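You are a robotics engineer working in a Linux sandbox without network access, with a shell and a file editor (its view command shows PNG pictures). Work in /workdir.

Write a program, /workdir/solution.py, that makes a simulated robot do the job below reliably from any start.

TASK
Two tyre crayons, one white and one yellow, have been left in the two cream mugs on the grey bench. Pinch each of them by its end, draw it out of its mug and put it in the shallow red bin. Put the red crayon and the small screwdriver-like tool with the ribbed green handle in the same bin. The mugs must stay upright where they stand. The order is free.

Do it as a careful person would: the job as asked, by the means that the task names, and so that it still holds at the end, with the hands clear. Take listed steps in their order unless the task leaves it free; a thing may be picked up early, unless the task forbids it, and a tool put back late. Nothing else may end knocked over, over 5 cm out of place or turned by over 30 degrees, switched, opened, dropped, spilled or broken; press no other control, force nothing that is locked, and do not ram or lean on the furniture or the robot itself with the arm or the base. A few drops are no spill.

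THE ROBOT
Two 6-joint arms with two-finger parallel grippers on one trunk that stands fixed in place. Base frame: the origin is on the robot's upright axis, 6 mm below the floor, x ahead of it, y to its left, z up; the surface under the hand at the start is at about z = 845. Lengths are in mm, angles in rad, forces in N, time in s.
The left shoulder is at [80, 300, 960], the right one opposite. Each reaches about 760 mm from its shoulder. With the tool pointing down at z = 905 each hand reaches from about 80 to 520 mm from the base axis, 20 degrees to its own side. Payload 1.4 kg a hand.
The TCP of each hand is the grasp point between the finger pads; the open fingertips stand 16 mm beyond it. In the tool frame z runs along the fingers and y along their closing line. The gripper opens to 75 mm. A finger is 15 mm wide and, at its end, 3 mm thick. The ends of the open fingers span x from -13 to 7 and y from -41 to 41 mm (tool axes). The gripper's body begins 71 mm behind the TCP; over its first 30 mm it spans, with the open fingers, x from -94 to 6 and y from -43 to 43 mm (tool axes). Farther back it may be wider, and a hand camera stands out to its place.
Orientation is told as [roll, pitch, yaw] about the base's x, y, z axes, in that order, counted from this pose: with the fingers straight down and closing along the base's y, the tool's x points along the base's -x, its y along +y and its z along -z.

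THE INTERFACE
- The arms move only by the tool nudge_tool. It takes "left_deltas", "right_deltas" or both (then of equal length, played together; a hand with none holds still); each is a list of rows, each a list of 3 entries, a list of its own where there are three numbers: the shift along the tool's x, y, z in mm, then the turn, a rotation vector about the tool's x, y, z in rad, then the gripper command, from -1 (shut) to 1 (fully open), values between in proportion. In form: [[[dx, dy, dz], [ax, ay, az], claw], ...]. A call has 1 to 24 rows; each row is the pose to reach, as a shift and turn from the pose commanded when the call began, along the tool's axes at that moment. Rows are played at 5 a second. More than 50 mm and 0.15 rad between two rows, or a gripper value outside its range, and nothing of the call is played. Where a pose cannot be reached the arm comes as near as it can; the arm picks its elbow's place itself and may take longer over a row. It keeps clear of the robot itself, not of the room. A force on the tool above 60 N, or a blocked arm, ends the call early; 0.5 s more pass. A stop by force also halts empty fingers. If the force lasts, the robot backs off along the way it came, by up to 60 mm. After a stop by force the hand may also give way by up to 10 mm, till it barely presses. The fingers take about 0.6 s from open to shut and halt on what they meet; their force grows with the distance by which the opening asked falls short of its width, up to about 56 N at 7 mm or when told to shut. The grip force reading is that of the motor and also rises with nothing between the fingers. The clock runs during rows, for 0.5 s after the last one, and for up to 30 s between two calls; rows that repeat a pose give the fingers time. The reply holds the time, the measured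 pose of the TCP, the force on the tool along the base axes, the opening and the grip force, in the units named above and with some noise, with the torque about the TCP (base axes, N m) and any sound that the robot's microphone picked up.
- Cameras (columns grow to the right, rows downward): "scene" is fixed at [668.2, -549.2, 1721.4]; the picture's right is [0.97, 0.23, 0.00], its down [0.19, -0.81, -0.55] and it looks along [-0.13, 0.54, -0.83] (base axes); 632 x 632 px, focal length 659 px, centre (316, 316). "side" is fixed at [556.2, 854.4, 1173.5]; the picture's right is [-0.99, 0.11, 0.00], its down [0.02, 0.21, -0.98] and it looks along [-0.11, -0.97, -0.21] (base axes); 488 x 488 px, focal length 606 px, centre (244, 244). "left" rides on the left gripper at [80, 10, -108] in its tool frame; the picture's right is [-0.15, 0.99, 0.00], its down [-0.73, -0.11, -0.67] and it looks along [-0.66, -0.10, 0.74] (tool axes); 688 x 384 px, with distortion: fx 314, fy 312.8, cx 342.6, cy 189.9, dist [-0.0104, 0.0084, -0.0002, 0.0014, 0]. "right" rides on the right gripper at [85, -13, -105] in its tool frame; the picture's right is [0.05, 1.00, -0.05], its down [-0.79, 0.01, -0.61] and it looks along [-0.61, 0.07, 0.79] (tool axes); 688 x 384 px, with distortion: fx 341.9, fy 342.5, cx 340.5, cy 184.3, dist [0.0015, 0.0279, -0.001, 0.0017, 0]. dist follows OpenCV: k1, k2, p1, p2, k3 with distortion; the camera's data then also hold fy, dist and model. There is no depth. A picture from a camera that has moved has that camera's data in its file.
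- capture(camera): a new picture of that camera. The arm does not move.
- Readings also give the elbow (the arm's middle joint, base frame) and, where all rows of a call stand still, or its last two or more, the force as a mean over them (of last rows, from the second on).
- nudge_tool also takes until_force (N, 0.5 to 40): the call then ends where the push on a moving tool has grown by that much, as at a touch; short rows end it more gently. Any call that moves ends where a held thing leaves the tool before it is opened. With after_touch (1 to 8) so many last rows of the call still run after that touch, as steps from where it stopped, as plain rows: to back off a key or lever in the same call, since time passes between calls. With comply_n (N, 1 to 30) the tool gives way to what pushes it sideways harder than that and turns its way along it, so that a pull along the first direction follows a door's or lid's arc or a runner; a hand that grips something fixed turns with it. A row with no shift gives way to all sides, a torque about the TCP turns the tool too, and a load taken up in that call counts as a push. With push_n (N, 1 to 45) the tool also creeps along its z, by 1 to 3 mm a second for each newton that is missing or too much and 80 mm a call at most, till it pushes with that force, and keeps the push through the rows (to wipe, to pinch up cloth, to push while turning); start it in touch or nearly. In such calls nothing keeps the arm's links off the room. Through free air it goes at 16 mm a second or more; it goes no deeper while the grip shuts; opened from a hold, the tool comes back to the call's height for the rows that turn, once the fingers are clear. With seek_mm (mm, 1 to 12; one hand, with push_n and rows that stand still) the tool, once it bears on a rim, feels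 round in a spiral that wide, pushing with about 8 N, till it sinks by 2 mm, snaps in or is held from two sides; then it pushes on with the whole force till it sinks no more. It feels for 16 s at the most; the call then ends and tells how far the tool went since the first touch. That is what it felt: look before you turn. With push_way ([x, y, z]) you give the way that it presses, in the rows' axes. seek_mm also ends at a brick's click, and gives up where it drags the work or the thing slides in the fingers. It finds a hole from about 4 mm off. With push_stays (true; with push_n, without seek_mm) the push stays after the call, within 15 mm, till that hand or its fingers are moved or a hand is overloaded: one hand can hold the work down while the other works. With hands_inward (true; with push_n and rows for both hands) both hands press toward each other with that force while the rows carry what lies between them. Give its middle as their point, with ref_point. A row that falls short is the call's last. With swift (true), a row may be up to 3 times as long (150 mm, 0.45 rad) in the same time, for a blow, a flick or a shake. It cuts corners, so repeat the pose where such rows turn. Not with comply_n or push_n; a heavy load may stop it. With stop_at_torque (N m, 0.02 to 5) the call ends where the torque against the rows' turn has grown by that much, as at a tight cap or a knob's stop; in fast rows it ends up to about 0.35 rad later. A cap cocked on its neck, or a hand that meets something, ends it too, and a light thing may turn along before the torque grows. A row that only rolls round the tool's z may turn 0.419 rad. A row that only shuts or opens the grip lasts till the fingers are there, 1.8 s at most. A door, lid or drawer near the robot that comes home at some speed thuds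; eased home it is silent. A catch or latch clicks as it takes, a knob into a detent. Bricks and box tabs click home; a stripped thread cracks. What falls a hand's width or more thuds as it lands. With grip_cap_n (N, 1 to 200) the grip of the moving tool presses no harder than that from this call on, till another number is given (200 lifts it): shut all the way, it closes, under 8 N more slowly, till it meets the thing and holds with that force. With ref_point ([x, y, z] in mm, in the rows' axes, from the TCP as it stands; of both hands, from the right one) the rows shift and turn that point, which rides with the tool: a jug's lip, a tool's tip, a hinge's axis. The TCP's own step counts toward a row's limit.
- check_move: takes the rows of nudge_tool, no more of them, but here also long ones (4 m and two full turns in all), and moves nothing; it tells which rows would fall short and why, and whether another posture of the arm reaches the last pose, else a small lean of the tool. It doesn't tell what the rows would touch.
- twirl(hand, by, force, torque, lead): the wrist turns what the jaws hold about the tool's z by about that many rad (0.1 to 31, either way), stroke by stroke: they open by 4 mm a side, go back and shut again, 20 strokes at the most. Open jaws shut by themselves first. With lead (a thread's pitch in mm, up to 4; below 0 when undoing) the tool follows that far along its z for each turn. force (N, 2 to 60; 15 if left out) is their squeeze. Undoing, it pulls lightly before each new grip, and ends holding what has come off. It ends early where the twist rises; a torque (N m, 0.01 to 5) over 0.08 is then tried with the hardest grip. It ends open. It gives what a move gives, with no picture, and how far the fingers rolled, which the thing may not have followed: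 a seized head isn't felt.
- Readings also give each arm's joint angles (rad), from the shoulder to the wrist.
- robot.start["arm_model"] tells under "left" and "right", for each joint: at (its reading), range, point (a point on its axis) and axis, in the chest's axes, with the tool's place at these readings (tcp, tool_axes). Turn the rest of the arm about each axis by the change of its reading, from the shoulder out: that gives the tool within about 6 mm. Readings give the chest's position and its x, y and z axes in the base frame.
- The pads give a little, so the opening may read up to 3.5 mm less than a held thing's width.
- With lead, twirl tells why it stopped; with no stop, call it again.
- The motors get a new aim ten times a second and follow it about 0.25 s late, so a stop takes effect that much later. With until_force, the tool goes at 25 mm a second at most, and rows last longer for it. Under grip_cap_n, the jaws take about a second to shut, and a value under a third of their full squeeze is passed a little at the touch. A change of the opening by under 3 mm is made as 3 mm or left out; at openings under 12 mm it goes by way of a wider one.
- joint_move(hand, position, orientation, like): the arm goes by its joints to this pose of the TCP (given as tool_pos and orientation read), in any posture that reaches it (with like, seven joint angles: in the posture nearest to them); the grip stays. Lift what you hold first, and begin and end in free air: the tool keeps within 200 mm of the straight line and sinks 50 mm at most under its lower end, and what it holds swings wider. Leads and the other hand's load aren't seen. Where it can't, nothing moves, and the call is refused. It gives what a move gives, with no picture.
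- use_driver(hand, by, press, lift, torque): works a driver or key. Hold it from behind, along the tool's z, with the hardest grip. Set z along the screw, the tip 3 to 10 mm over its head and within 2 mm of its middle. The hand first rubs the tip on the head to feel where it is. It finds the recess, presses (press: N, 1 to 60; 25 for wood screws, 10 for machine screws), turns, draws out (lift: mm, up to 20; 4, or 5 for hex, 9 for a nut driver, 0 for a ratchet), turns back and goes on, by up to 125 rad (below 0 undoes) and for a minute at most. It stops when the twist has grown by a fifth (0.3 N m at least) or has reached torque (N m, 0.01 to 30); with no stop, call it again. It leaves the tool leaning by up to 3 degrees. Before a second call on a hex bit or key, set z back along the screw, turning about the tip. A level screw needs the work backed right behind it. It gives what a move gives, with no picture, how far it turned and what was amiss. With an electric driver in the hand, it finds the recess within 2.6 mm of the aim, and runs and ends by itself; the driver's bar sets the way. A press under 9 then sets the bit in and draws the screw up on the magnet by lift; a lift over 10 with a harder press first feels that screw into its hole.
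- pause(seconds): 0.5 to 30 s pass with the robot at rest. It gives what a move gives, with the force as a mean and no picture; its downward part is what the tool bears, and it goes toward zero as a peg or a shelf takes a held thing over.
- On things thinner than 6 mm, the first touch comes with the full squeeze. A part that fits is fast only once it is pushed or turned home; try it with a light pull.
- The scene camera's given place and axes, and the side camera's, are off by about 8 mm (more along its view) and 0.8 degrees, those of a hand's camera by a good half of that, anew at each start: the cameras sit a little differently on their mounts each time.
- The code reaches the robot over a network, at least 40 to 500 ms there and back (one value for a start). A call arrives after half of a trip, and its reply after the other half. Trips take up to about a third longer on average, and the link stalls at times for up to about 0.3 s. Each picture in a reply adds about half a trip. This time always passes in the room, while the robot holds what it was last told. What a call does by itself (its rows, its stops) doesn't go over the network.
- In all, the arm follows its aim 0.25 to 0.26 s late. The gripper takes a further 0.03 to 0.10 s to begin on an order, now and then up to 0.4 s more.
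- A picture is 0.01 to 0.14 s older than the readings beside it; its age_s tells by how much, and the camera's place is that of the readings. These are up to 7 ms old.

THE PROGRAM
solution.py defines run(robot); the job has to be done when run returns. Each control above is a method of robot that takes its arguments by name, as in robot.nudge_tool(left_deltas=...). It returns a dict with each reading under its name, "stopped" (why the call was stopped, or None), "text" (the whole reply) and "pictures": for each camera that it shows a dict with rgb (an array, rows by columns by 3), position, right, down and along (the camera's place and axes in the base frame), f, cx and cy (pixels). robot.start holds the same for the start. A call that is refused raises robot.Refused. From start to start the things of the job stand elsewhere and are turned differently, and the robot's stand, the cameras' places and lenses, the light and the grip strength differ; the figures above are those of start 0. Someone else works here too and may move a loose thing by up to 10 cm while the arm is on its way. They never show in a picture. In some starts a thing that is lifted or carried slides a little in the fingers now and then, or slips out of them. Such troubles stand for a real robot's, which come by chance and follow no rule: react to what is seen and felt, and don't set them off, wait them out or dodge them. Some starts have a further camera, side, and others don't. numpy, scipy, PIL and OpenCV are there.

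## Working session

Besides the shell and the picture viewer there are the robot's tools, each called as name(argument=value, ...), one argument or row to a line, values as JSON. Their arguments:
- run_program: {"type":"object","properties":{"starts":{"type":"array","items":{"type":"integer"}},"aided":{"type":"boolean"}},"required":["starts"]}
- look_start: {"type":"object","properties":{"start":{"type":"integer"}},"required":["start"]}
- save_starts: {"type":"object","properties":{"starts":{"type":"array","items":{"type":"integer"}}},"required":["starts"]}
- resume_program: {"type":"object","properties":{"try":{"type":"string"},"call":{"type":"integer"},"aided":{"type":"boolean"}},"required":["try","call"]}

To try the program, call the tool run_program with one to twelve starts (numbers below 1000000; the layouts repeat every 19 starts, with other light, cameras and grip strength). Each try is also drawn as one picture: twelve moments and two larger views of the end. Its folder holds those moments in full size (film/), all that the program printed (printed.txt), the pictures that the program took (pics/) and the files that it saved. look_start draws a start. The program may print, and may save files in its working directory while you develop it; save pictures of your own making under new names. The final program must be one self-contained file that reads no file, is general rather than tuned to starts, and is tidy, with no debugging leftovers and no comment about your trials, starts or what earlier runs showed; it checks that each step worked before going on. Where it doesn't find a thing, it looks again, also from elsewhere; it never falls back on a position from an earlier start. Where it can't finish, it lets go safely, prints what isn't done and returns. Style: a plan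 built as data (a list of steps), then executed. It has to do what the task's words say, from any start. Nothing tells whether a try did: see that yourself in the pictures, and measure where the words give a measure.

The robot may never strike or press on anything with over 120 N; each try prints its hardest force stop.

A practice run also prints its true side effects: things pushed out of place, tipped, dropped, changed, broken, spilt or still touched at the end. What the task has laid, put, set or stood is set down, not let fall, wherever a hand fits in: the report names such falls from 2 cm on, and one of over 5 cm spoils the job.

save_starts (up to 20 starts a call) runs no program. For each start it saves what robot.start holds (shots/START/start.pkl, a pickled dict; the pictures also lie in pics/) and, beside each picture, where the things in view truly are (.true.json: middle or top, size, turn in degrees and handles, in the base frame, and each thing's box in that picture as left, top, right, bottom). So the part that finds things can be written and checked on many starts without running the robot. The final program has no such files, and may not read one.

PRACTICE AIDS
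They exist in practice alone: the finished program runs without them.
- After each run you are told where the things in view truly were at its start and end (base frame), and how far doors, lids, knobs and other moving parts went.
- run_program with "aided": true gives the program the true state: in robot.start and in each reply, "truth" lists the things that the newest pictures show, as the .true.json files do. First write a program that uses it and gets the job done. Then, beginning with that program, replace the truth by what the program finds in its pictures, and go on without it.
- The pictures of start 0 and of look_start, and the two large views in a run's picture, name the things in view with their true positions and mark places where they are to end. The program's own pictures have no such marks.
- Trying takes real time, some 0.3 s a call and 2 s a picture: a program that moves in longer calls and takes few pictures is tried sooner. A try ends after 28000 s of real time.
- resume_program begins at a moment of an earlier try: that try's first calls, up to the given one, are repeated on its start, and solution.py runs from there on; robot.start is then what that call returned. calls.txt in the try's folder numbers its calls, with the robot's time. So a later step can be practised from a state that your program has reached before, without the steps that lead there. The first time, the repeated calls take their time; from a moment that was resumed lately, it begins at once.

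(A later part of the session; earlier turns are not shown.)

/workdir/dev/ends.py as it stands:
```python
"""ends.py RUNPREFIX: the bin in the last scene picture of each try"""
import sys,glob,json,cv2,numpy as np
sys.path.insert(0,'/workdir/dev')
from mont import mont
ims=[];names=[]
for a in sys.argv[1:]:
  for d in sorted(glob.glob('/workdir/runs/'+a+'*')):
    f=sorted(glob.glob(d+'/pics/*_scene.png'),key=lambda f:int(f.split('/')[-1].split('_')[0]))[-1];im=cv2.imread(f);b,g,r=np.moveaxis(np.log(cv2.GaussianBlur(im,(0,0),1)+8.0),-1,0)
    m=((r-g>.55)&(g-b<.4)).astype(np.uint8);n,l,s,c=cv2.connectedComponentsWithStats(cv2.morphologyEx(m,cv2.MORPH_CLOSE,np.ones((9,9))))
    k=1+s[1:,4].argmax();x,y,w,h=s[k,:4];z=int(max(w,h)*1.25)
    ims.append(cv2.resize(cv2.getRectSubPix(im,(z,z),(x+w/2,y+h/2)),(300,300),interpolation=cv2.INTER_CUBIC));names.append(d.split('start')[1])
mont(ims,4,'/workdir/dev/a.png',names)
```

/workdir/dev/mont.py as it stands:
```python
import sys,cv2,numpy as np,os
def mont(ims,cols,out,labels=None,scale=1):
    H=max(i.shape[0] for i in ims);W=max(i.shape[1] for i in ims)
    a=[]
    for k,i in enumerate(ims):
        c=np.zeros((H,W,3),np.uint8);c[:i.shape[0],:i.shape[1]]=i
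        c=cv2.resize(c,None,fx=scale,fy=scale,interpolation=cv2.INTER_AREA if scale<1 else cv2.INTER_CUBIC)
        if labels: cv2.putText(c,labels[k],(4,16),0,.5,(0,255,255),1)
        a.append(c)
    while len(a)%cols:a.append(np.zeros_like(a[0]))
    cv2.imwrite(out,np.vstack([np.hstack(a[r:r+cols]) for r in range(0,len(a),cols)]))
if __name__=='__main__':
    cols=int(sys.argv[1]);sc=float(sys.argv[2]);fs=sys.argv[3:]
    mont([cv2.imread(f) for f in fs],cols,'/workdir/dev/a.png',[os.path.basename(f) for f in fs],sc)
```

run_program(
  starts=[1037,1038,1039,1040,1041,1042,1043,1044,1045,1046],
)

```text
start 1037: the program ran to its end; ended at 438 s after 259 calls; force stops 0; side effects: none; picture: runs/044_start1037/film.png
truly, at the start (base frame, mm): tyre crayon middle [534.0, 339.0, 840.0], turned -163.0 degrees; parts bin middle [437.0, -8.0, 856.0], turned -175.0 degrees; tyre crayon middle [504.0, 227.0, 895.0], turned 85.0 degrees; valve core driver middle [409.0, -327.0, 843.0], turned 60.0 degrees; tyre crayon middle [474.0, -150.0, 895.0], turned -44.0 degrees; mug middle [491.0, 221.0, 879.0], turned 148.0 degrees; mug middle [458.0, -156.0, 879.0], turned -112.0 degrees; funnel middle [401.0, -481.0, 894.0], turned 83.0 degrees; brake disc middle [613.0, 537.0, 855.0], turned -35.0 degrees; oil filter middle [696.0, -209.0, 878.0], turned -56.0 degrees; oil filter middle [656.0, -67.0, 878.0], turned -38.0 degrees; motor oil bottle middle [656.0, -562.0, 943.0], turned 68.0 degrees; lid middle [656.0, -562.0, 1047.0], turned 68.0 degrees; oil can middle [750.0, -473.0, 925.0], turned -74.0 degrees; shop rag middle [445.0, -721.0, 833.0], its own corners [[563.0, -783.0, 833.0], [563.0, -780.0, 834.0], [324.0, -766.0, 834.0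], [323.0, -768.0, 833.0]], 51% lying open; oil filter middle [649.0, 253.0, 878.0], turned -45.0 degrees
truly, at the end (base frame, mm): tyre crayon middle [428.0, 23.0, 842.0], turned -173.0 degrees; parts bin middle [437.0, -9.0, 856.0], turned -176.0 degrees; tyre crayon middle [421.0, -16.0, 842.0], turned 30.0 degrees; valve core driver middle [451.0, -28.0, 845.0], turned -165.0 degrees; tyre crayon middle [454.0, -50.0, 842.0], turned -176.0 degrees; mug middle [491.0, 221.0, 879.0], turned 148.0 degrees; mug middle [458.0, -156.0, 879.0], turned -112.0 degrees; funnel middle [401.0, -481.0, 894.0], turned 83.0 degrees; oil filter middle [649.0, 253.0, 878.0], turned -45.0 degrees
grasp: the green tool has moved

start 1038: the program ran to its end; ended at 626 s after 319 calls; force stops 0; side effects: none; picture: runs/044_start1038/film.png
truly, at the start (base frame, mm): tyre crayon middle [486.0, 258.0, 855.0], turned 136.0 degrees; parts bin middle [635.0, -70.0, 870.0], turned 149.0 degrees; tyre crayon middle [659.0, 194.0, 906.0], turned -164.0 degrees; valve core driver middle [406.0, -235.0, 858.0], turned -104.0 degrees; tyre crayon middle [669.0, -256.0, 910.0], turned -88.0 degrees; mug middle [667.0, 180.0, 894.0], turned -80.0 degrees; mug middle [653.0, -250.0, 894.0], turned -153.0 degrees; funnel middle [537.0, -562.0, 909.0], turned 99.0 degrees; brake disc middle [684.0, 470.0, 870.0], turned -57.0 degrees; oil filter middle [789.0, -318.0, 893.0], turned -111.0 degrees; oil filter middle [776.0, 157.0, 893.0], turned -117.0 degrees
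truly, at the end (base frame, mm): tyre crayon middle [622.0, -66.0, 857.0], turned -180.0 degrees; parts bin middle [636.0, -70.0, 870.0], turned 148.0 degrees; tyre crayon middle [650.0, -89.0, 857.0], turned -173.0 degrees; valve core driver middle [657.0, -44.0, 860.0], turned -25.0 degrees; tyre crayon middle [626.0, -113.0, 868.0], turned 148.0 degrees; mug middle [666.0, 180.0, 894.0], turned -80.0 degrees; mug middle [653.0, -250.0, 894.0], turned -153.0 degrees; funnel middle [537.0, -562.0, 909.0], turned 99.0 degrees
grasp: the green tool is not to be seen where it was

start 1039: the program ran to its end; ended at 664 s after 378 calls; force stops 0; side effects: none; picture: runs/044_start1039/film.png
truly, at the start (base frame, mm): tyre crayon middle [596.0, 317.0, 855.0], turned 79.0 degrees; parts bin middle [599.0, -30.0, 870.0], turned 104.0 degrees; tyre crayon middle [459.0, 227.0, 905.0], turned 133.0 degrees; valve core driver middle [459.0, -260.0, 857.0], turned -63.0 degrees; tyre crayon middle [468.0, -35.0, 906.0], turned -115.0 degrees; mug middle [452.0, 209.0, 894.0], turned -124.0 degrees; mug middle [454.0, -31.0, 894.0], turned 178.0 degrees; funnel middle [439.0, -454.0, 909.0], turned 72.0 degrees; motor oil bottle middle [677.0, -453.0, 958.0], turned 127.0 degrees; lid middle [677.0, -453.0, 1062.0], turned 127.0 degrees; brake disc middle [587.0, 548.0, 869.0], turned -106.0 degrees; shop rag middle [508.0, -672.0, 848.0], its own corners [[629.0, -727.0, 847.0], [628.0, -724.0, 849.0], [390.0, -722.0, 849.0], [388.0, -725.0, 847.0]], 51% lying open; oil filter middle [769.0, -187.0, 893.0], turned -69.0 degrees; oil can middle [804.0, -401.0, 939.0], turned -81.0 degrees
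truly, at the end (base frame, mm): tyre crayon middle [591.0, -20.0, 857.0], turned -103.0 degrees; parts bin middle [597.0, -30.0, 870.0], turned 103.0 degrees; tyre crayon middle [604.0, -48.0, 857.0], turned 72.0 degrees; valve core driver middle [634.0, -25.0, 859.0], turned 96.0 degrees; tyre crayon middle [559.0, -26.0, 857.0], turned -83.0 degrees; mug middle [452.0, 209.0, 894.0], turned -124.0 degrees; mug middle [451.0, -34.0, 894.0], turned 179.0 degrees; funnel middle [439.0, -454.0, 909.0], turned 72.0 degrees; lid middle [677.0, -453.0, 1062.0], turned 127.0 degrees; brake disc middle [587.0, 548.0, 869.0], turned -106.0 degrees; motor oil bottle middle [677.0, -453.0, 958.0], turned 127.0 degrees
lift: the right arm was stopped: stopped in row 9 (right hand): the held thing left the tool; the commanded pose is now the measured one
lift: the left arm was stopped: stopped in row 7 (left hand): the held thing left the tool; the commanded pose is now the measured one
lift: the left arm was stopped: stopped in row 8 (left hand): the held thing left the tool; the commanded pose is now the measured one

start 1040: the program ran to its end; ended at 488 s after 283 calls; force stops 0; side effects: none; picture: runs/044_start1040/film.png
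truly, at the start (base frame, mm): tyre crayon middle [596.0, 336.0, 857.0], turned 102.0 degrees; parts bin middle [591.0, -17.0, 873.0], turned 128.0 degrees; tyre crayon middle [548.0, 174.0, 913.0], turned 153.0 degrees; valve core driver middle [438.0, -251.0, 860.0], turned 169.0 degrees; tyre crayon middle [684.0, -223.0, 908.0], turned -110.0 degrees; mug middle [559.0, 190.0, 896.0], turned 82.0 degrees; mug middle [668.0, -220.0, 896.0], turned -174.0 degrees; funnel middle [544.0, -534.0, 911.0], turned 58.0 degrees; motor oil bottle middle [704.0, -507.0, 960.0], turned 143.0 degrees; brake disc middle [638.0, 596.0, 872.0], turned -49.0 degrees; lid middle [704.0, -507.0, 1064.0], turned 143.0 degrees; oil filter middle [831.0, -216.0, 895.0], turned -100.0 degrees
truly, at the end (base frame, mm): tyre crayon middle [604.0, -13.0, 859.0], turned -77.0 degrees; parts bin middle [619.0, -21.0, 873.0], turned 122.0 degrees; tyre crayon middle [641.0, -38.0, 859.0], turned 80.0 degrees; valve core driver middle [625.0, -12.0, 862.0], turned -90.0 degrees; tyre crayon middle [586.0, -22.0, 859.0], turned -76.0 degrees; mug middle [559.0, 190.0, 896.0], turned 82.0 degrees; mug middle [668.0, -220.0, 896.0], turned -176.0 degrees; funnel middle [544.0, -534.0, 911.0], turned 58.0 degrees
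grasp: the green tool has moved

start 1041: the program ran to its end; ended at 573 s after 327 calls; force stops 0; side effects: none; picture: runs/044_start1041/film.png
truly, at the start (base frame, mm): tyre crayon middle [433.0, 325.0, 843.0], turned 132.0 degrees; parts bin middle [445.0, 4.0, 859.0], turned 172.0 degrees; tyre crayon middle [454.0, 176.0, 894.0], turned -131.0 degrees; valve core driver middle [454.0, -327.0, 846.0], turned -144.0 degrees; tyre crayon middle [600.0, -124.0, 899.0], turned 64.0 degrees; mug middle [471.0, 170.0, 882.0], turned -35.0 degrees; mug middle [606.0, -155.0, 882.0], turned -60.0 degrees; funnel middle [380.0, -460.0, 897.0], turned 58.0 degrees; brake disc middle [636.0, 441.0, 858.0], turned -59.0 degrees; oil can middle [696.0, -404.0, 928.0], turned -142.0 degrees; oil filter middle [785.0, -258.0, 881.0], turned -119.0 degrees; oil filter middle [752.0, 129.0, 881.0], turned -63.0 degrees; oil filter middle [771.0, -137.0, 881.0], turned -104.0 degrees; motor oil bottle middle [618.0, -645.0, 946.0], turned 99.0 degrees; shop rag middle [404.0, -739.0, 836.0], its own corners [[518.0, -808.0, 836.0], [518.0, -806.0, 837.0], [280.0, -777.0, 837.0], [279.0, -779.0, 836.0]], 51% lying open; lid middle [618.0, -645.0, 1050.0], turned 99.0 degrees
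truly, at the end (base frame, mm): tyre crayon middle [453.0, 31.0, 845.0], turned 6.0 degrees; parts bin middle [445.0, 3.0, 859.0], turned 172.0 degrees; tyre crayon middle [432.0, 0.0, 845.0], turned 23.0 degrees; valve core driver middle [452.0, -17.0, 848.0], turned -170.0 degrees; tyre crayon middle [456.0, -40.0, 845.0], turned 172.0 degrees; mug middle [470.0, 169.0, 882.0], turned -34.0 degrees; mug middle [606.0, -154.0, 882.0], turned -62.0 degrees; funnel middle [380.0, -460.0, 897.0], turned 58.0 degrees; brake disc middle [636.0, 441.0, 858.0], turned -59.0 degrees; oil can middle [696.0, -404.0, 928.0], turned -142.0 degrees
stand_up: the left hand does not get down to the white crayon

start 1042: the program ran to its end; ended at 286 s after 167 calls; force stops 0; side effects: none; picture: runs/044_start1042/film.png
truly, at the start (base frame, mm): tyre crayon middle [544.0, 360.0, 838.0], turned 6.0 degrees; parts bin middle [442.0, 81.0, 854.0], turned -119.0 degrees; tyre crayon middle [518.0, 233.0, 894.0], turned -143.0 degrees; valve core driver middle [515.0, -230.0, 841.0], turned -118.0 degrees; tyre crayon middle [383.0, -167.0, 889.0], turned 14.0 degrees; mug middle [503.0, 247.0, 877.0], turned 168.0 degrees; mug middle [390.0, -181.0, 877.0], turned -51.0 degrees; funnel middle [484.0, -376.0, 892.0], turned 79.0 degrees; motor oil bottle middle [586.0, -525.0, 941.0], turned 36.0 degrees; oil filter middle [694.0, -186.0, 876.0], turned -100.0 degrees; lid middle [586.0, -525.0, 1045.0], turned 36.0 degrees; shop rag middle [484.0, -645.0, 831.0], its own corners [[603.0, -707.0, 831.0], [602.0, -704.0, 833.0], [364.0, -690.0, 833.0], [362.0, -692.0, 831.0]], 51% lying open; brake disc middle [656.0, 648.0, 853.0], turned -105.0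 degrees
truly, at the end (base frame, mm): tyre crayon middle [445.0, 82.0, 840.0], turned -118.0 degrees; parts bin middle [442.0, 81.0, 854.0], turned -119.0 degrees; tyre crayon middle [405.0, 93.0, 840.0], turned 64.0 degrees; valve core driver middle [424.0, 89.0, 843.0], turned -116.0 degrees; tyre crayon middle [463.0, 64.0, 840.0], turned 63.0 degrees; mug middle [503.0, 247.0, 877.0], turned 168.0 degrees; mug middle [389.0, -181.0, 877.0], turned -51.0 degrees; funnel middle [484.0, -376.0, 892.0], turned 79.0 degrees; lid middle [586.0, -525.0, 1045.0], turned 36.0 degrees; motor oil bottle middle [586.0, -525.0, 941.0], turned 36.0 degrees

start 1043: the program ran to its end; ended at 366 s after 211 calls; force stops 0; side effects: none; picture: runs/044_start1043/film.png
truly, at the start (base frame, mm): tyre crayon middle [378.0, 289.0, 855.0], turned -31.0 degrees; parts bin middle [495.0, 54.0, 871.0], turned -169.0 degrees; tyre crayon middle [548.0, 262.0, 910.0], turned -174.0 degrees; valve core driver middle [550.0, -237.0, 858.0], turned 111.0 degrees; tyre crayon middle [581.0, -85.0, 906.0], turned 56.0 degrees; mug middle [569.0, 242.0, 894.0], turned -60.0 degrees; mug middle [593.0, -89.0, 894.0], turned -6.0 degrees; funnel middle [477.0, -470.0, 909.0], turned 95.0 degrees; brake disc middle [498.0, 520.0, 870.0], turned -137.0 degrees; oil filter middle [789.0, -178.0, 893.0], turned -90.0 degrees; oil filter middle [777.0, 141.0, 893.0], turned -119.0 degrees; oil filter middle [814.0, 280.0, 893.0], turned -41.0 degrees; motor oil bottle middle [713.0, -574.0, 958.0], turned 107.0 degrees; oil filter middle [761.0, -43.0, 893.0], turned -38.0 degrees
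truly, at the end (base frame, mm): tyre crayon middle [490.0, 54.0, 857.0], turned 28.0 degrees; parts bin middle [495.0, 55.0, 871.0], turned -168.0 degrees; tyre crayon middle [491.0, 33.0, 857.0], turned 26.0 degrees; valve core driver middle [488.0, 75.0, 860.0], turned 22.0 degrees; tyre crayon middle [483.0, 95.0, 857.0], turned 12.0 degrees; mug middle [569.0, 242.0, 894.0], turned -60.0 degrees; mug middle [593.0, -89.0, 894.0], turned -6.0 degrees; funnel middle [477.0, -470.0, 909.0], turned 95.0 degrees; brake disc middle [498.0, 520.0, 870.0], turned -137.0 degrees

start 1044: the program ran to its end; ended at 462 s after 265 calls; force stops 0; side effects: none; picture: runs/044_start1044/film.png
truly, at the start (base frame, mm): tyre crayon middle [492.0, 324.0, 843.0], turned -24.0 degrees; parts bin middle [493.0, 19.0, 859.0], turned 31.0 degrees; tyre crayon middle [470.0, 173.0, 898.0], turned 10.0 degrees; valve core driver middle [537.0, -263.0, 845.0], turned -51.0 degrees; tyre crayon middle [694.0, -52.0, 898.0], turned 75.0 degrees; mug middle [444.0, 188.0, 882.0], turned 126.0 degrees; mug middle [705.0, -58.0, 882.0], turned 26.0 degrees; funnel middle [618.0, -442.0, 897.0], turned 112.0 degrees; brake disc middle [641.0, 540.0, 857.0], turned -73.0 degrees; oil filter middle [811.0, -183.0, 881.0], turned -77.0 degrees; motor oil bottle middle [788.0, -507.0, 946.0], turned 71.0 degrees
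truly, at the end (base frame, mm): tyre crayon middle [522.0, -7.0, 845.0], turned -143.0 degrees; parts bin middle [495.0, 20.0, 859.0], turned 31.0 degrees; tyre crayon middle [495.0, 47.0, 845.0], turned -150.0 degrees; valve core driver middle [494.0, 23.0, 847.0], turned 30.0 degrees; tyre crayon middle [496.0, -3.0, 845.0], turned 37.0 degrees; mug middle [444.0, 188.0, 882.0], turned 126.0 degrees; mug middle [705.0, -58.0, 882.0], turned 26.0 degrees; funnel middle [618.0, -442.0, 897.0], turned 112.0 degrees

start 1045: the program ran to its end; ended at 522 s after 283 calls; force stops 0; side effects: none; picture: runs/044_start1045/film.png
truly, at the start (base frame, mm): tyre crayon middle [516.0, 230.0, 854.0], turned -119.0 degrees; parts bin middle [660.0, 54.0, 870.0], turned -5.0 degrees; tyre crayon middle [603.0, 175.0, 909.0], turned -66.0 degrees; valve core driver middle [716.0, -286.0, 856.0], turned -143.0 degrees; tyre crayon middle [709.0, -113.0, 910.0], turned -59.0 degrees; mug middle [612.0, 189.0, 893.0], turned 10.0 degrees; mug middle [677.0, -110.0, 893.0], turned -160.0 degrees; funnel middle [407.0, -516.0, 908.0], turned 63.0 degrees; brake disc middle [542.0, 530.0, 868.0], turned -106.0 degrees; motor oil bottle middle [657.0, -576.0, 957.0], turned 102.0 degrees; oil filter middle [786.0, 210.0, 892.0], turned -91.0 degrees; lid middle [657.0, -576.0, 1061.0], turned 102.0 degrees
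truly, at the end (base frame, mm): tyre crayon middle [666.0, 61.0, 865.0], turned 148.0 degrees; parts bin middle [660.0, 55.0, 870.0], turned -5.0 degrees; tyre crayon middle [691.0, 44.0, 856.0], turned -138.0 degrees; valve core driver middle [657.0, 96.0, 859.0], turned 173.0 degrees; tyre crayon middle [631.0, 47.0, 865.0], turned -49.0 degrees; mug middle [612.0, 189.0, 893.0], turned 11.0 degrees; mug middle [678.0, -110.0, 893.0], turned -160.0 degrees; funnel middle [407.0, -516.0, 908.0], turned 63.0 degrees; brake disc middle [542.0, 530.0, 868.0], turned -106.0 degrees
grasp: the red crayon has moved

start 1046: the program ran to its end; ended at 470 s after 253 calls; force stops 0; side effects: tyre crayon was let fall 2 cm into its place; picture: runs/044_start1046/film.png
truly, at the start (base frame, mm): tyre crayon middle [474.0, 386.0, 844.0], turned -35.0 degrees; parts bin middle [489.0, 111.0, 860.0], turned -166.0 degrees; tyre crayon middle [537.0, 256.0, 895.0], turned 49.0 degrees; valve core driver middle [523.0, -215.0, 847.0], turned 70.0 degrees; tyre crayon middle [504.0, -11.0, 895.0], turned -76.0 degrees; mug middle [515.0, 259.0, 883.0], turned 163.0 degrees; mug middle [492.0, -17.0, 883.0], turned -140.0 degrees; funnel middle [525.0, -443.0, 898.0], turned 44.0 degrees; oil filter middle [626.0, -137.0, 882.0], turned -92.0 degrees; motor oil bottle middle [638.0, -460.0, 947.0], turned 96.0 degrees; brake disc middle [574.0, 624.0, 859.0], turned -98.0 degrees; lid middle [638.0, -460.0, 1051.0], turned 96.0 degrees; shop rag middle [506.0, -650.0, 837.0], its own corners [[625.0, -708.0, 837.0], [625.0, -706.0, 838.0], [386.0, -699.0, 838.0], [385.0, -701.0, 837.0]], 51% lying open; oil filter middle [644.0, -1.0, 882.0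], turned -52.0 degrees; oil can middle [775.0, -390.0, 929.0], turned -46.0 degrees; oil filter middle [643.0, 350.0, 882.0], turned -107.0 degrees
truly, at the end (base frame, mm): tyre crayon middle [489.0, 145.0, 846.0], turned 7.0 degrees; parts bin middle [489.0, 110.0, 860.0], turned -166.0 degrees; tyre crayon middle [490.0, 75.0, 846.0], turned 10.0 degrees; valve core driver middle [486.0, 99.0, 849.0], turned -9.0 degrees; tyre crayon middle [499.0, 116.0, 846.0], turned 170.0 degrees; mug middle [515.0, 259.0, 883.0], turned 163.0 degrees; mug middle [492.0, -17.0, 883.0], turned -140.0 degrees; funnel middle [525.0, -443.0, 898.0], turned 44.0 degrees; lid middle [638.0, -460.0, 1051.0], turned 96.0 degrees; oil filter middle [643.0, 350.0, 882.0], turned -107.0 degrees; motor oil bottle middle [638.0, -460.0, 947.0], turned 96.0 degrees; oil filter middle [626.0, -137.0, 882.0], turned -92.0 degrees
lay: the left arm was stopped: stopped in row 5 (left hand): the held thing left the tool; the commanded pose is now the measured one
grasp: the red crayon has moved
grasp: the red crayon has moved
```

```bash
cd /workdir && python3 dev/ends.py 044 && for s in 1039 1040 1046; do echo == $s; cat runs/044_start$s/printed.txt; done
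```

```text
== 1039
lift: the right arm was stopped: stopped in row 9 (right hand): the held thing left the tool; the commanded pose is now the measured one
lift: the left arm was stopped: stopped in row 7 (left hand): the held thing left the tool; the commanded pose is now the measured one
lift: the left arm was stopped: stopped in row 8 (left hand): the held thing left the tool; the commanded pose is now the measured one
== 1040
grasp: the green tool has moved
== 1046
lay: the left arm was stopped: stopped in row 5 (left hand): the held thing left the tool; the commanded pose is now the measured one
grasp: the red crayon has moved
grasp: the red crayon has moved
```

View /workdir/dev/a.png

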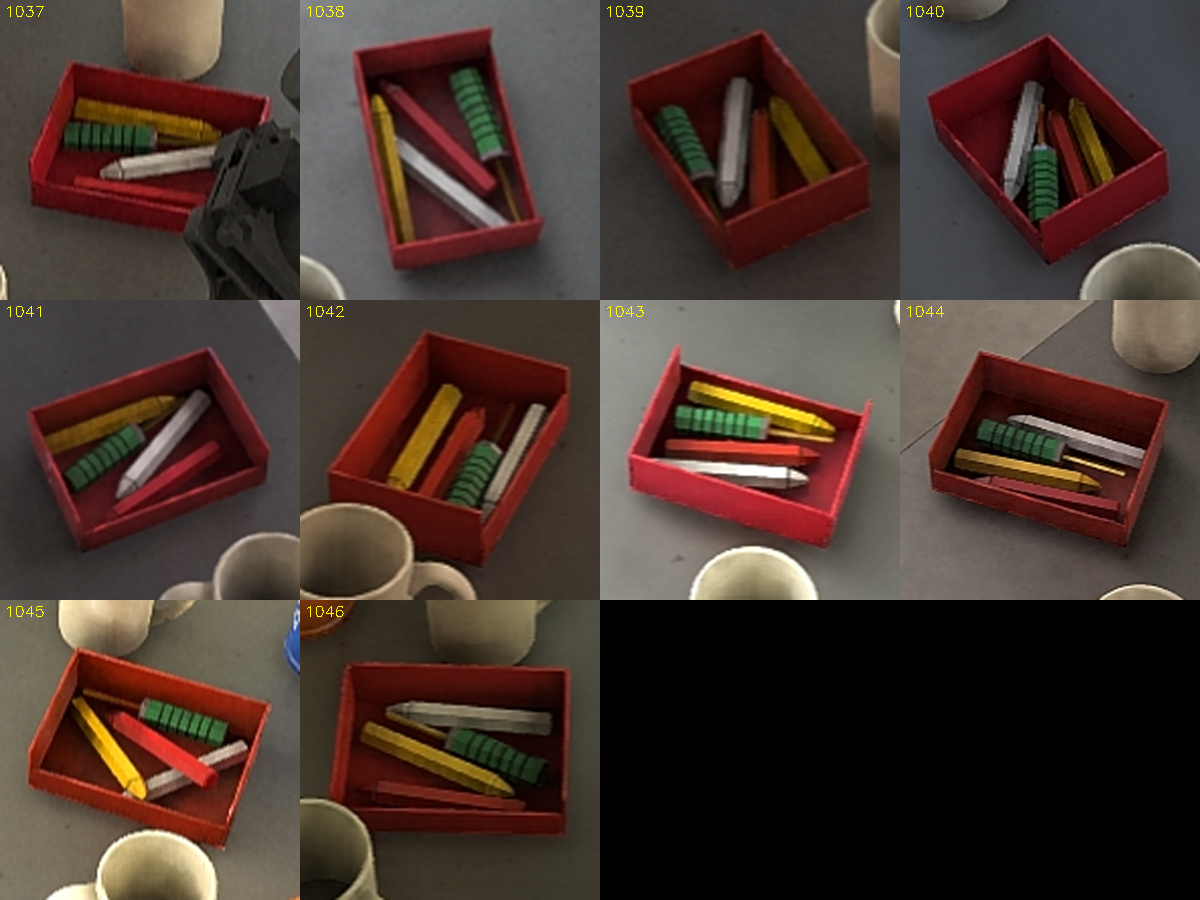

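View /workdir/runs/044_start1040/film.png

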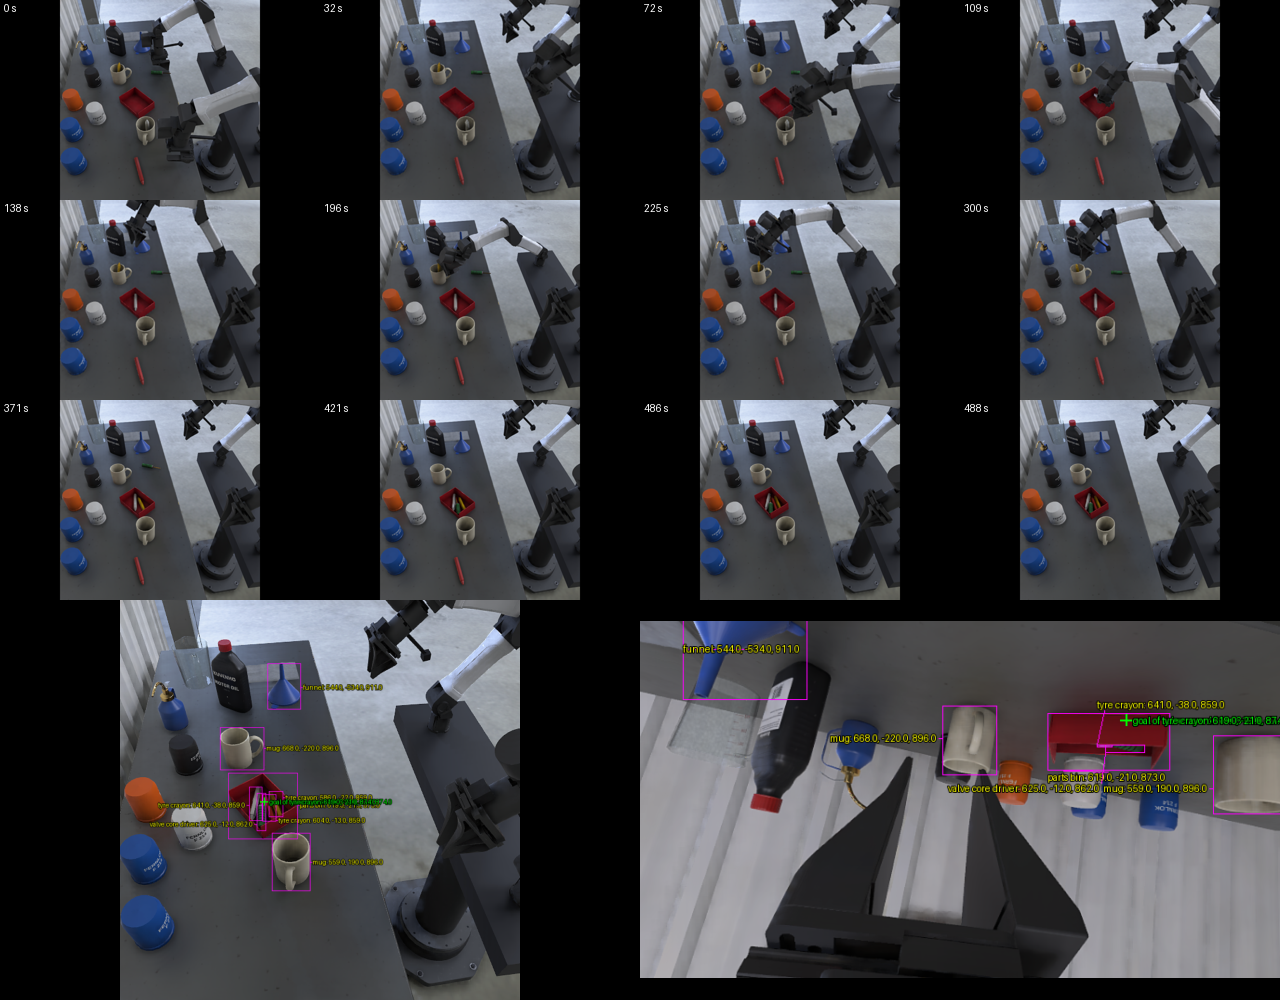

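```bash
cd /workdir/runs/044_start1040 && ls film pics | head -80; sed -n 38,80p calls.txt | cut -c1-220
```

```text
film:
00_0s.png
01_32s.png
02_72s.png
03_109s.png
04_138s.png
05_196s.png
06_225s.png
07_300s.png
08_371s.png
09_421s.png
10_486s.png
11_488s.png

pics:
000_left.json
000_left.png
000_right.json
000_right.png
000_scene.json
000_scene.png
000_side.json
000_side.png
011_left.json
011_left.png
014_left.json
014_left.png
016_left.json
016_left.png
019_right.json
019_right.png
022_right.json
022_right.png
024_right.json
024_right.png
025_scene.json
025_scene.png
028_left.json
028_left.png
030_left.json
030_left.png
033_left.json
033_left.png
037_right.json
037_right.png
039_right.json
039_right.png
042_right.json
042_right.png
044_scene.json
044_scene.png
046_left.json
046_left.png
049_left.json
049_left.png
051_left.json
051_left.png
054_left.json
054_left.png
056_left.json
056_left.png
060_left.json
060_left.png
062_left.json
062_left.png
069_left.json
069_left.png
080_left.json
080_left.png
082_left.json
082_left.png
086_left.json
086_left.png
101_scene.json
101_scene.png
102_scene.json
102_scene.png
104_right.json
104_right.png
107_right.json
38 60.9 s capture
39 65.0 s nudge_tool
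40 65.2 s capture
41 67.9 s nudge_tool
42 68.1 s capture
43 72.5 s nudge_tool
44 72.6 s capture
45 75.4 s nudge_tool
46 75.6 s capture
47 76.7 s nudge_tool
48 78.4 s nudge_tool
49 78.6 s capture
50 80.5 s nudge_tool
51 80.7 s capture
52 81.8 s nudge_tool
53 82.8 s nudge_tool
54 83.6 s nudge_tool
55 84.5 s nudge_tool
56 85.4 s nudge_tool
57 85.6 s capture
58 86.8 s nudge_tool
59 87.7 s nudge_tool
60 88.6 s nudge_tool
61 89.5 s nudge_tool
62 91.4 s nudge_tool
63 94.7 s nudge_tool
64 102.7 s nudge_tool
65 102.9 s capture
66 105.4 s nudge_tool
67 105.6 s capture
68 106.7 s nudge_tool
69 108.8 s nudge_tool
70 109.0 s capture
71 110.0 s nudge_tool
72 111.0 s nudge_tool
73 111.9 s nudge_tool
74 113.0 s nudge_tool
75 114.7 s nudge_tool
76 116.8 s nudge_tool
77 118.7 s nudge_tool
78 119.7 s nudge_tool
79 120.8 s nudge_tool
80 123.3 s nudge_tool
```

```bash
cd /workdir && grep -n "^def \|^class \|^    def " solution.py
```

```text
35:class Trouble(Exception):
41:def pose(rotation=np.eye(3), position=(0, 0, 0)):
48:def shift(vector):
52:def turn(axis, angle):
58:def turn_about(point, axis, angle):
62:def twist(vector):
67:def frame(x_axis, y_axis):
71:def apply(transform, points):
76:def spot(transform, point):
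81:def norm(vectors):
85:def unit(vectors):
89:def ramp(value, low, high):
93:def lack(value, wanted):
97:def grid(*ranges):
102:def in_batches(function, rows, size=500):
114:def rings(profile, axis, sides):
120:def box_distance(points, corners):
126:def corner_distance(beside, over):
131:class Mug:
140:    def distance(self, points):
146:    def handle_distance(self, points):
150:    def clearances(self, points):
156:    def hides(self, points, eye):
166:class Bin:
176:    def distance(self, points):
179:    def room(self, points):
183:    def clearances(self, points):
190:    def hides(self, points, eye):
198:class Rod:
202:    def __init__(self, *profiles):
208:    def radius(self, place):
211:    def distance(self, points):
216:    def beads(self, count=13):
222:class Fingers:
230:    def __init__(self, width):
236:    def corners(self, z):
250:class Arm:
265:    def __init__(self, robot, name):
283:    def slopes(self, posture):
287:    def sag(self, posture):
291:    def joints(self, posture):
298:    def forward(self, posture):
303:    def backward(self, tool):
319:    def slack(self, posture):
323:    def read(self, reply):
328:    def play(self, aims, openings=None, **options):
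347:    def anchor(self):
357:    def grip(self, opening, force=200):
360:    def lead(self):
365:    def follow(self, postures, pace=30.0, opening=None):
388:    def settle(self, posture, tolerance=1.0):
419:def likeness(tones, colours):
426:def sample(image, pixels):
432:class Picture:
435:    def __init__(self, camera, data, arm):
454:    def project(self, points):
458:    def bench_tone(self, level):
467:    def silhouette(self, shape, placing, margin=0):
474:    def border(self, corners, placing):
486:    def outline(self, shape, placing):
503:    def evidence(self, pixels, outward, colours, span=1.8):
509:    def contour(self, pixels, outward, colours, span=1.8):
514:    def edges(self, pixels, outward, colours, reach):
534:class Thing:
545:class Belief:
548:    def __init__(self):
551:    def reset(self, name, spreads):
559:    def loosen(self, name, spreads):
562:    def get(self, name, state=None):
565:    def slopes(self, function, state):
570:    def update(self, state, errors, slopes, weights):
578:class World:
584:    def __init__(self, robot, arms):
605:    def known(self):
608:    def bench(self, state=None):
611:    def misreading(self, hand, posture, state=None):
615:    def footing(self, hand, state=None):
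619:    def tool(self, hand, posture=None, state=None):
625:    def posture(self, hand, tool):
630:    def camera(self, picture, state=None):
636:    def pose(self, item, state=None):
647:    def scale(self, thing, state=None):
654:    def solid(self, thing, state=None):
658:    def middle(self, thing):
661:    def put(self, thing, carrier, where, spreads, pivot=None):
666:    def forget(self, thing):
669:    def correct(self, thing, change):
675:    def distance(self, points, things):
684:    def visible(self, picture, thing, camera, solid):
708:    def match(self, picture, thing, needed=0.45):
755:    def capture(self, camera):
766:    def fit(self, picture):
790:    def note(self, picture, thing):
797:def bare_parts(picture):
804:def openness(picture, where):
811:def hollowness(picture, where):
818:def candidates(world, picture, thing, within):
853:def discover(world, picture, thing, within=np.inf):
869:def check_ends(world, picture, thing):
871:    def best_of(changes):
887:def vacated(world, picture, rod):
896:def look(world, camera):
909:def tube_merits(holder, poses, centres, radii, colours, ends=False):
929:def find_handle(world, mug):
935:def standing_poses():
949:def find_in_mug(mug, rod):
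957:def lying_poses(shape):
961:    def fitting(ways):
971:def find_in_bin(world, picture, rod):
980:    def tones_at(points):
983:    def judge(poses):
1005:def map_clutter(world, pictures):
1030:def minimise(cost, *bounds):
1046:def hand_balls(arm, width):
1060:def arm_balls(world, hand, postures, width):
1069:def clutter_gaps(world, centres):
1077:def wall_gap(world, centres, radii):
1089:def awkwardness(world, hand, tools, width, rod=None, floor=0.0, margin=0.0):
1105:def way_out(tool, height):
1116:def way_up(world, hand, tool, lift, pivot=None, wanted=0.0):
1128:def way_across(world, hand, goal):
1150:class Pinch:
1160:def pad_insets(shape, in_hand, first=0.5):
1169:def pad_weights(shape, in_hand):
1175:def bite(shape, in_hand):
1188:def pinched_place(shape, in_hand):
1193:def stood_up(world, rod, lean):
1201:def choose_pinch(world, rod, hands, to_stand_up=False):
1206:    def grips(trials):
1211:    def covers(grip):
1215:    def cost(trials):
1251:class Laying:
1258:def choose_laying(world, rod, site):
1267:    def poses(trials, share):
1277:    def cost(trials):
1298:def straight(first, last):
1305:def apart(shape, first, second):
1310:def glide(world, hand, tools, pace=9.0):
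1314:def rise(world, hand):
1321:def park(world, hands=HANDS):
1328:def travel(world, hand, posture, opening=None):
1335:def nearer_first(world, thing):
1339:def view_from(world, hand, point, place, tilt=0.0, aside=0.0):
1349:def outlooks(world):
1359:def search_views(world, thing):
1371:def seek(world, thing):
1376:def watch(world, hand, thing, planned, limit=14, doubt=1.5):
1394:def close_in(world, hand, thing, tool, opening=None, check=lambda picture: None):
1398:    def above(height):
1416:def take(world, rod, pinch, force):
1429:def feel(world, rod):
1436:def set_in_middle(world, rod):
1458:def let_go(world, rod, laying):
1478:def search_mug(world, mug, rod):
1498:def bin_views(world):
1506:def search_bin(world, rod):
1519:def get_ready(world):
1527:def find_fingers(world):
1541:def survey(world):
1557:def locate(world, rod):
1568:def stand_up(world, rod):
1583:def grasp(world, rod):
1593:def lift(world, rod):
1605:def lay(world, rod):
1610:    def check_hold(picture):
1625:def set_aside(world, rod):
1641:def confirm(world, rod):
1646:def review(world):
1655:class Step:
1660:    def carry_out(self, world):
1667:def make_plan(world):
1676:def back_off(world):
1690:def execute(world, plan):
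1715:def run(robot):
```

```bash
cd /workdir && cmp solution.py dev/final_c.py && echo same && python3 - <<'E'
import cv2,numpy as np,sys
sys.path.insert(0,'dev')
d='runs/044_start1040/'
row=[]
for f in ['film/02_72s.png','film/03_109s.png','film/04_138s.png']:
    im=cv2.imread(d+f);h,w=im.shape[:2]
    c=im[int(h*.36):int(h*.66),int(w*.24):int(w*.54)]
    c=cv2.resize(c,(458,458),interpolation=cv2.INTER_CUBIC);cv2.putText(c,f,(4,16),0,.5,(0,255,255));row.append(c)
top=np.hstack(row)
ims=[]
for f in ['069_left','080_left','082_left','086_left']:
    im=cv2.imread(d+'pics/'+f+'.png');im=cv2.resize(im,(687,384));cv2.putText(im,f,(4,16),0,.5,(0,255,255));ims.append(im)
cv2.imwrite('dev/b.png',np.vstack([top,np.hstack(ims[:2]),np.hstack(ims[2:])]))
E
sed -n 80,90p runs/044_start1040/calls.txt; sed -n 1250,1297p solution.py; sed -n 1376,1477p solution.py; sed -n 1583,1720p solution.py
```

```text
same
80 123.3 s nudge_tool
81 128.2 s nudge_tool
82 128.4 s capture
83 129.7 s capture
84 133.8 s nudge_tool
85 134.0 s capture
86 138.1 s nudge_tool
87 138.2 s capture
88 141.0 s nudge_tool
89 141.2 s capture
90 166.9 s nudge_tool
@dataclass
class Laying:
    cost: float
    site: Thing         # the bin, or a free place of its size
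    tools: np.ndarray   # tool poses in the site's frame, from the first touch to letting go
    swing: float        # how far the rod turns between the pads meanwhile


def choose_laying(world, rod, site):
    """The best way to lay the held rod down flat: one end touches, then the other follows."""
    shape, hand, where = rod.shape, rod.carrier, world.pose(site)
    in_hand = inverse(world.tool(hand)) @ world.pose(rod)
    pinched = X * pinched_place(shape, in_hand)
    upside_down = np.pi * (in_hand[2, 2] > 0)
    beads, radii = shape.beads()
    laid = [thing for thing in world.known() if thing.carrier is site]

    def poses(trials, share):
        x, y, yaw, bank, pitch, kept, height = np.moveaxis(trials, -1, 0)
        slope = np.clip(pitch, -kept, kept)
        final = pose(turn(Z, yaw) @ turn(Y, slope) @ turn(X, bank + upside_down)) @ shift(-shape.length / 2 * X)
        lowest = (apply(final, beads)[..., 2] - radii).min(-1)
        final = shift(np.stack([x, y, BIN.floor + height - lowest], -1)) @ final
        foot, swing = np.where((pitch > 0)[..., None], beads[-1], beads[0]), (pitch - slope) * np.cos(upside_down)
        first, now = (final @ turn_about(foot, Y, angle) for angle in (swing, (1 - share) * swing))
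        return shift(spot(now - first, pinched)) @ first @ inverse(in_hand), now, np.abs(swing), norm(foot - pinched)

    def cost(trials):
        first, (last, final, swing, lever) = poses(trials, 0)[0], poses(trials, 1)
        points = apply(final, beads)
        room = (BIN.room(apply(inverse(world.scale(site)), points)) - radii).min(1)
        apart = (world.distance(apply(where, points), laid) - radii).min(1)
        fall = spot(final, 1.1 * shape.middle)[:, 2] - BIN.floor - shape.rest
        binding = lack(0.8 * np.cos(trials[:, 4]), np.abs(np.tan(trials[:, 3])))    # banked pads jam the rod
        return (fall + 0.15 * lack(-fall, -10)**2 + 8 * lack(room, 4) + 1.5 * lack(room, 8) + 1.5 * lack(apart, 2)
                + (3 * (swing > 0) + (14 + 40 * binding) * swing) * (1 + lack(lever, 28)) + 3 * trials[:, 3]**2
                + 0.15 * (BIN.width - np.abs(points[..., 1]).min(1)) + 300 * lack(-last[:, 2, 2], 0.25)
                + np.maximum(awkwardness(world, hand, where @ first, 2 * shape.rest, rod, BIN.floor),
                             awkwardness(world, hand, where @ last, 2 * shape.rest + RELEASE, rod, BIN.floor)))

    value, best = min((minimise(cost, (-25, 25), (-38, 38), (yaw - 0.9, yaw + 0.9), (-0.95, 0.95), (-1, 1),
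                                (0.05, 0.3), (0, 16)) for yaw in (0, np.pi)), key=lambda result: result[0])
    tools, _, swing, _ = poses(best, np.linspace(0, 1, 9))
    return Laying(value, site, tools, swing)


# -------------------------------------------------------------------------------- moves

def watch(world, hand, thing, planned, limit=14, doubt=1.5):
    """Looks from the hand and makes sure that the thing is still about where it was."""
    ground = thing.carrier or thing
    world.belief.loosen(ground, [doubt, doubt, 0, 0, 0, 0.015 * (ground.shape is not MUG)])
    picture = look(world, hand)
    if picture in ground.views or picture in thing.views:
        gone = False
    elif isinstance(ground.shape, Rod):     # once it has been found there again and again, the fingers decide
        gone = len(world.tried) < 4 and vacated(world, picture, ground)
    else:
        gone = ground in picture.missing or look(world, "scene") not in ground.views
    if gone:
        raise Trouble(f"the {ground.name} is not to be seen where it was")
    if apart(thing.shape, planned, world.pose(thing)) > limit:
        raise Trouble(f"the {thing.name} has moved")
    return picture


def close_in(world, hand, thing, tool, opening=None, check=lambda picture: None):
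    """Brings the tool down to a pose given in the thing's frame, looking on the way."""
    planned, arm = world.pose(thing), world.arms[hand]

    def above(height):
        goal = world.pose(thing) @ tool
        steeper = min(0.85 - np.arccos(-goal[2, 2]), 0) if opening and height > NEAR else 0
        return way_up(world, hand, goal, way_out(goal, height) if opening else height * Z, None, steeper)[-1]

    world.tried.append(planned @ tool)
    travel(world, hand, world.posture(hand, above(HOVER)), opening)
    check(watch(world, hand, thing, planned))
    for height in (NEAR, NEAR / 3, 0, 0) if thing.carrier else (NEAR, 0):
        if norm((world.tool(hand) - above(height))[:3, 3]) > 4:
            glide(world, hand, straight(world.tool(hand), above(height)), 5 + height / 5)
        watch(world, hand, thing, planned)
        arm.settle(world.posture(hand, above(height)), 1 + height / 15)
    leeway = 8 if opening else [16, 16, 24]     # a held rod may come to rest on another one
    if norm((world.tool(hand) - above(0))[:3, 3] / leeway) > 1:
        raise Trouble(f"the {hand} hand does not get down to the {thing.name}")


def take(world, rod, pinch, force):
    """Closes the fingers on the rod, and opens them again if they meet something else or nothing."""
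    if pinch.cost > 120:
        raise Trouble(f"no hand can get at the {rod.name}")
    arm = world.arms[pinch.hand]
    close_in(world, pinch.hand, rod, pinch.grip, pinch.opening)
    arm.grip(0, force)
    if not THINNEST < arm.width < pinch.width + 3:
        arm.grip(pinch.opening)
        raise Trouble(f"the fingers did not close on the {rod.name}")
    world.tried.clear()


def feel(world, rod):
    """Makes sure that the rod is between the fingers."""
    if not THINNEST < world.arms[rod.carrier].width < 2 * rod.shape.rest + 4:
        world.forget(rod)
        raise Trouble(f"the {rod.name} is not in the fingers")


def set_in_middle(world, rod):
    """Takes a crayon by the little that sticks out and stands it in the middle of its mug."""
    mug = rod.carrier
    pinch = choose_pinch(world, rod, nearer_first(world, mug), to_stand_up=True)
    hand, arm = pinch.hand, world.arms[pinch.hand]
    take(world, rod, pinch, FIRM / 2)
    grip, upright = inverse(world.pose(rod)) @ world.tool(hand), stood_up(world, rod, pinch.lean)
    last = way_up(world, hand, upright @ grip, 6 * Z, upright[:3, 3])[-1]
    tools = straight(shift(6 * Z) @ world.pose(rod), last @ inverse(grip)) @ grip
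    width, stand = arm.width, world.pose(mug)
    world.forget(rod)
    for part in np.array_split(tools, 4):
        glide(world, hand, part, 5)
        watch(world, hand, mug, stand, 6, 6)
        if abs(arm.width - width) > 2.5:
            raise Trouble(f"the {rod.name} has shifted in the fingers")
    glide(world, hand, straight(last, shift(-5.5 * Z) @ last), 3)
    arm.settle(world.posture(hand, shift(-5.5 * Z) @ last), 2)
    arm.grip(2 * CRAYON.rest + APPROACH)
    rise(world, hand)


def let_go(world, rod, laying):
    """Lowers the rod's raised end as far as it will turn, opens the fingers and takes them away."""
    hand, arm = rod.carrier, world.arms[rod.carrier]
    feel(world, rod)
    world.tried.clear()
    world.forget(rod)
    if laying.swing:
        tools = world.pose(laying.site) @ laying.tools
        with suppress(Trouble):
            arm.grip(0, LIGHT)
            for part in np.array_split(tools[1:], 3):
                glide(world, hand, part, 6)
                if (world.tool(hand) - part[-1])[2, 3] > 14:
                    break
            else:
                arm.settle(world.posture(hand, tools[-1]), 3)
    arm.grip(2 * rod.shape.rest + RELEASE)
    rise(world, hand)


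def grasp(world, rod):
    pinch = choose_pinch(world, rod, nearer_first(world, rod))
    take(world, rod, pinch, FIRM)
    held = inverse(world.tool(pinch.hand)) @ world.pose(rod)
    place = pinched_place(rod.shape, held)
    centred = pose(frame(unit(held[:3, 0] * (X + Z)), Y), spot(held, place * X) * (X + Z)) @ shift(-place * X)
    world.put(rod, pinch.hand, world.tool(pinch.hand) @ centred, [2, 0.3, 1.5, 0, 0.03, 0.01], place)
    feel(world, rod)


def lift(world, rod):
    """Draws the rod straight up, out of the middle of its mug if it stands in one."""
    hand, butt = rod.carrier, world.pose(rod)[:3, 3]
    mugs = [mug for mug in world.mugs if mug in world.known() and norm((world.middle(mug) - butt)[:2]) < MUG.lip]
    if mugs:
        way = spot(world.pose(mugs[0]), (MUG.height + 25) * Z) - butt
        glide(world, hand, way_up(world, hand, world.tool(hand), way, butt), 12)
    else:
        rise(world, hand)
    feel(world, rod)


def lay(world, rod):
    """Lays the rod down in the bin and lets it go there."""
    hand = rod.carrier
    in_hand = inverse(world.tool(hand)) @ world.pose(rod)

    def check_hold(picture):
        feel(world, rod)
        world.belief.loosen(rod, [4, 0, 1, 0, 0.04, 0])
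        world.match(picture, rod)
        if apart(rod.shape, world.tool(hand) @ in_hand, world.pose(rod)) > 7:
            raise Trouble(f"the {rod.name} has shifted in the fingers")

    laying = choose_laying(world, rod, world.bin)
    if laying.cost > 150:
        set_aside(world, rod)
        raise Trouble(f"the {hand} hand cannot lay the {rod.name} in the bin as it holds it")
    close_in(world, hand, world.bin, laying.tools[0], check=check_hold)
    let_go(world, rod, laying)


def set_aside(world, rod):
    """Lays the held rod on a free part of the bench, where the hand nearer to the bin gets at it."""
    hand, others = rod.carrier, [thing for thing in world.known() if thing is not rod]
    places = grid(np.arange(420, 540, 20), np.arange(-240, 241, 20), [world.bench() + 10])
    patches = places[:, None] + grid([-50, 0, 50], [-50, 0, 50], [0])
    room = np.minimum(world.distance(patches, others), clutter_gaps(world, patches)).min(1)
    wanted = [420, np.copysign(60, world.middle(world.bin)[1]), 0]
    place = places[np.argmax(room - 0.1 * norm(places * (X + Y) - wanted))] * (X + Y)
    sites = [Thing("free place", BIN, "grey", None, pose(turn(Z, yaw), place)) for yaw in (0, np.pi / 2)]
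    laying = min((choose_laying(world, rod, site) for site in sites), key=lambda option: option.cost)
    way_down = way_up(world, hand, world.pose(laying.site) @ laying.tools[0], HOVER * Z)[::-1]
    travel(world, hand, world.posture(hand, way_down[0]))
    glide(world, hand, way_down)
    let_go(world, rod, laying)


def confirm(world, rod):
    if not search_bin(world, rod):
        raise Trouble(f"the {rod.name} is not to be seen in the bin")


def review(world):
    """Makes sure that both mugs still stand."""
    if not all(seek(world, mug) for mug in world.mugs):
        raise Trouble("a mug is not to be seen standing on the bench")


# --------------------------------------------------------------------------------- plan

@dataclass
class Step:
    action: object
    rod: Thing = None
    vital: bool = False     # whether nothing else can be done without it

    def carry_out(self, world):
        if self.rod is None:
            self.action(world)
        elif self.rod.carrier is not world.bin:
            self.action(world, self.rod)


def make_plan(world):
    plan = [Step(get_ready), Step(find_fingers), Step(survey, vital=True)]
    for name in IN_MUGS:
        plan += [Step(action, world.rods[name]) for action in (locate, stand_up, grasp, lift, lay, confirm)]
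    for name in ON_BENCH:
        plan += [Step(action, world.rods[name]) for action in (locate, grasp, lift, lay, confirm)]
    return plan + [Step(review), Step(park)]


def back_off(world):
    """Takes a hand that is down among the things up again, open unless it carries a rod."""
    for rod in world.rods.values():
        if rod.carrier in HANDS:
            world.arms[rod.carrier].read(world.robot.pause(seconds=0.5))
            with suppress(Trouble):
                feel(world, rod)
    for hand, arm in world.arms.items():
        if not any(thing.carrier == hand for thing in world.known()) and arm.opening == 0:
            arm.grip(2 * CRAYON.rest + APPROACH)
        if world.tool(hand)[2, 3] < world.bench() + 135:
            rise(world, hand)


def execute(world, plan):
    """Carries out the steps in order; after a mishap, those for that rod begin again unless it is still held."""
    mishaps = (Trouble, world.robot.Refused, ValueError, cv2.error)
    index, failures = 0, Counter()
    while index < len(plan):
        step = plan[index]
        try:
            step.carry_out(world)
            index += 1
        except mishaps as mishap:
            print(f"{step.action.__name__}: {mishap}")
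            own = [place for place, other in enumerate(plan) if other is step or step.rod and other.rod is step.rod]
            failures[own[0]] += 1
            with suppress(*mishaps):
                back_off(world)
            held = step.rod and step.rod.carrier in HANDS
            if failures[own[0]] < ATTEMPTS:
                index = index if held else own[0]
                continue
            index = len(plan) if step.vital else own[-1] + 1
            if held:
                with suppress(*mishaps):
                    set_aside(world, step.rod)


def run(robot):
    world = World(robot, {hand: Arm(robot, hand) for hand in HANDS})
    execute(world, make_plan(world))
    for rod in world.rods.values():
        if rod.carrier is not world.bin:
            print(f"Not done: the {rod.name} is not in the bin.")
```

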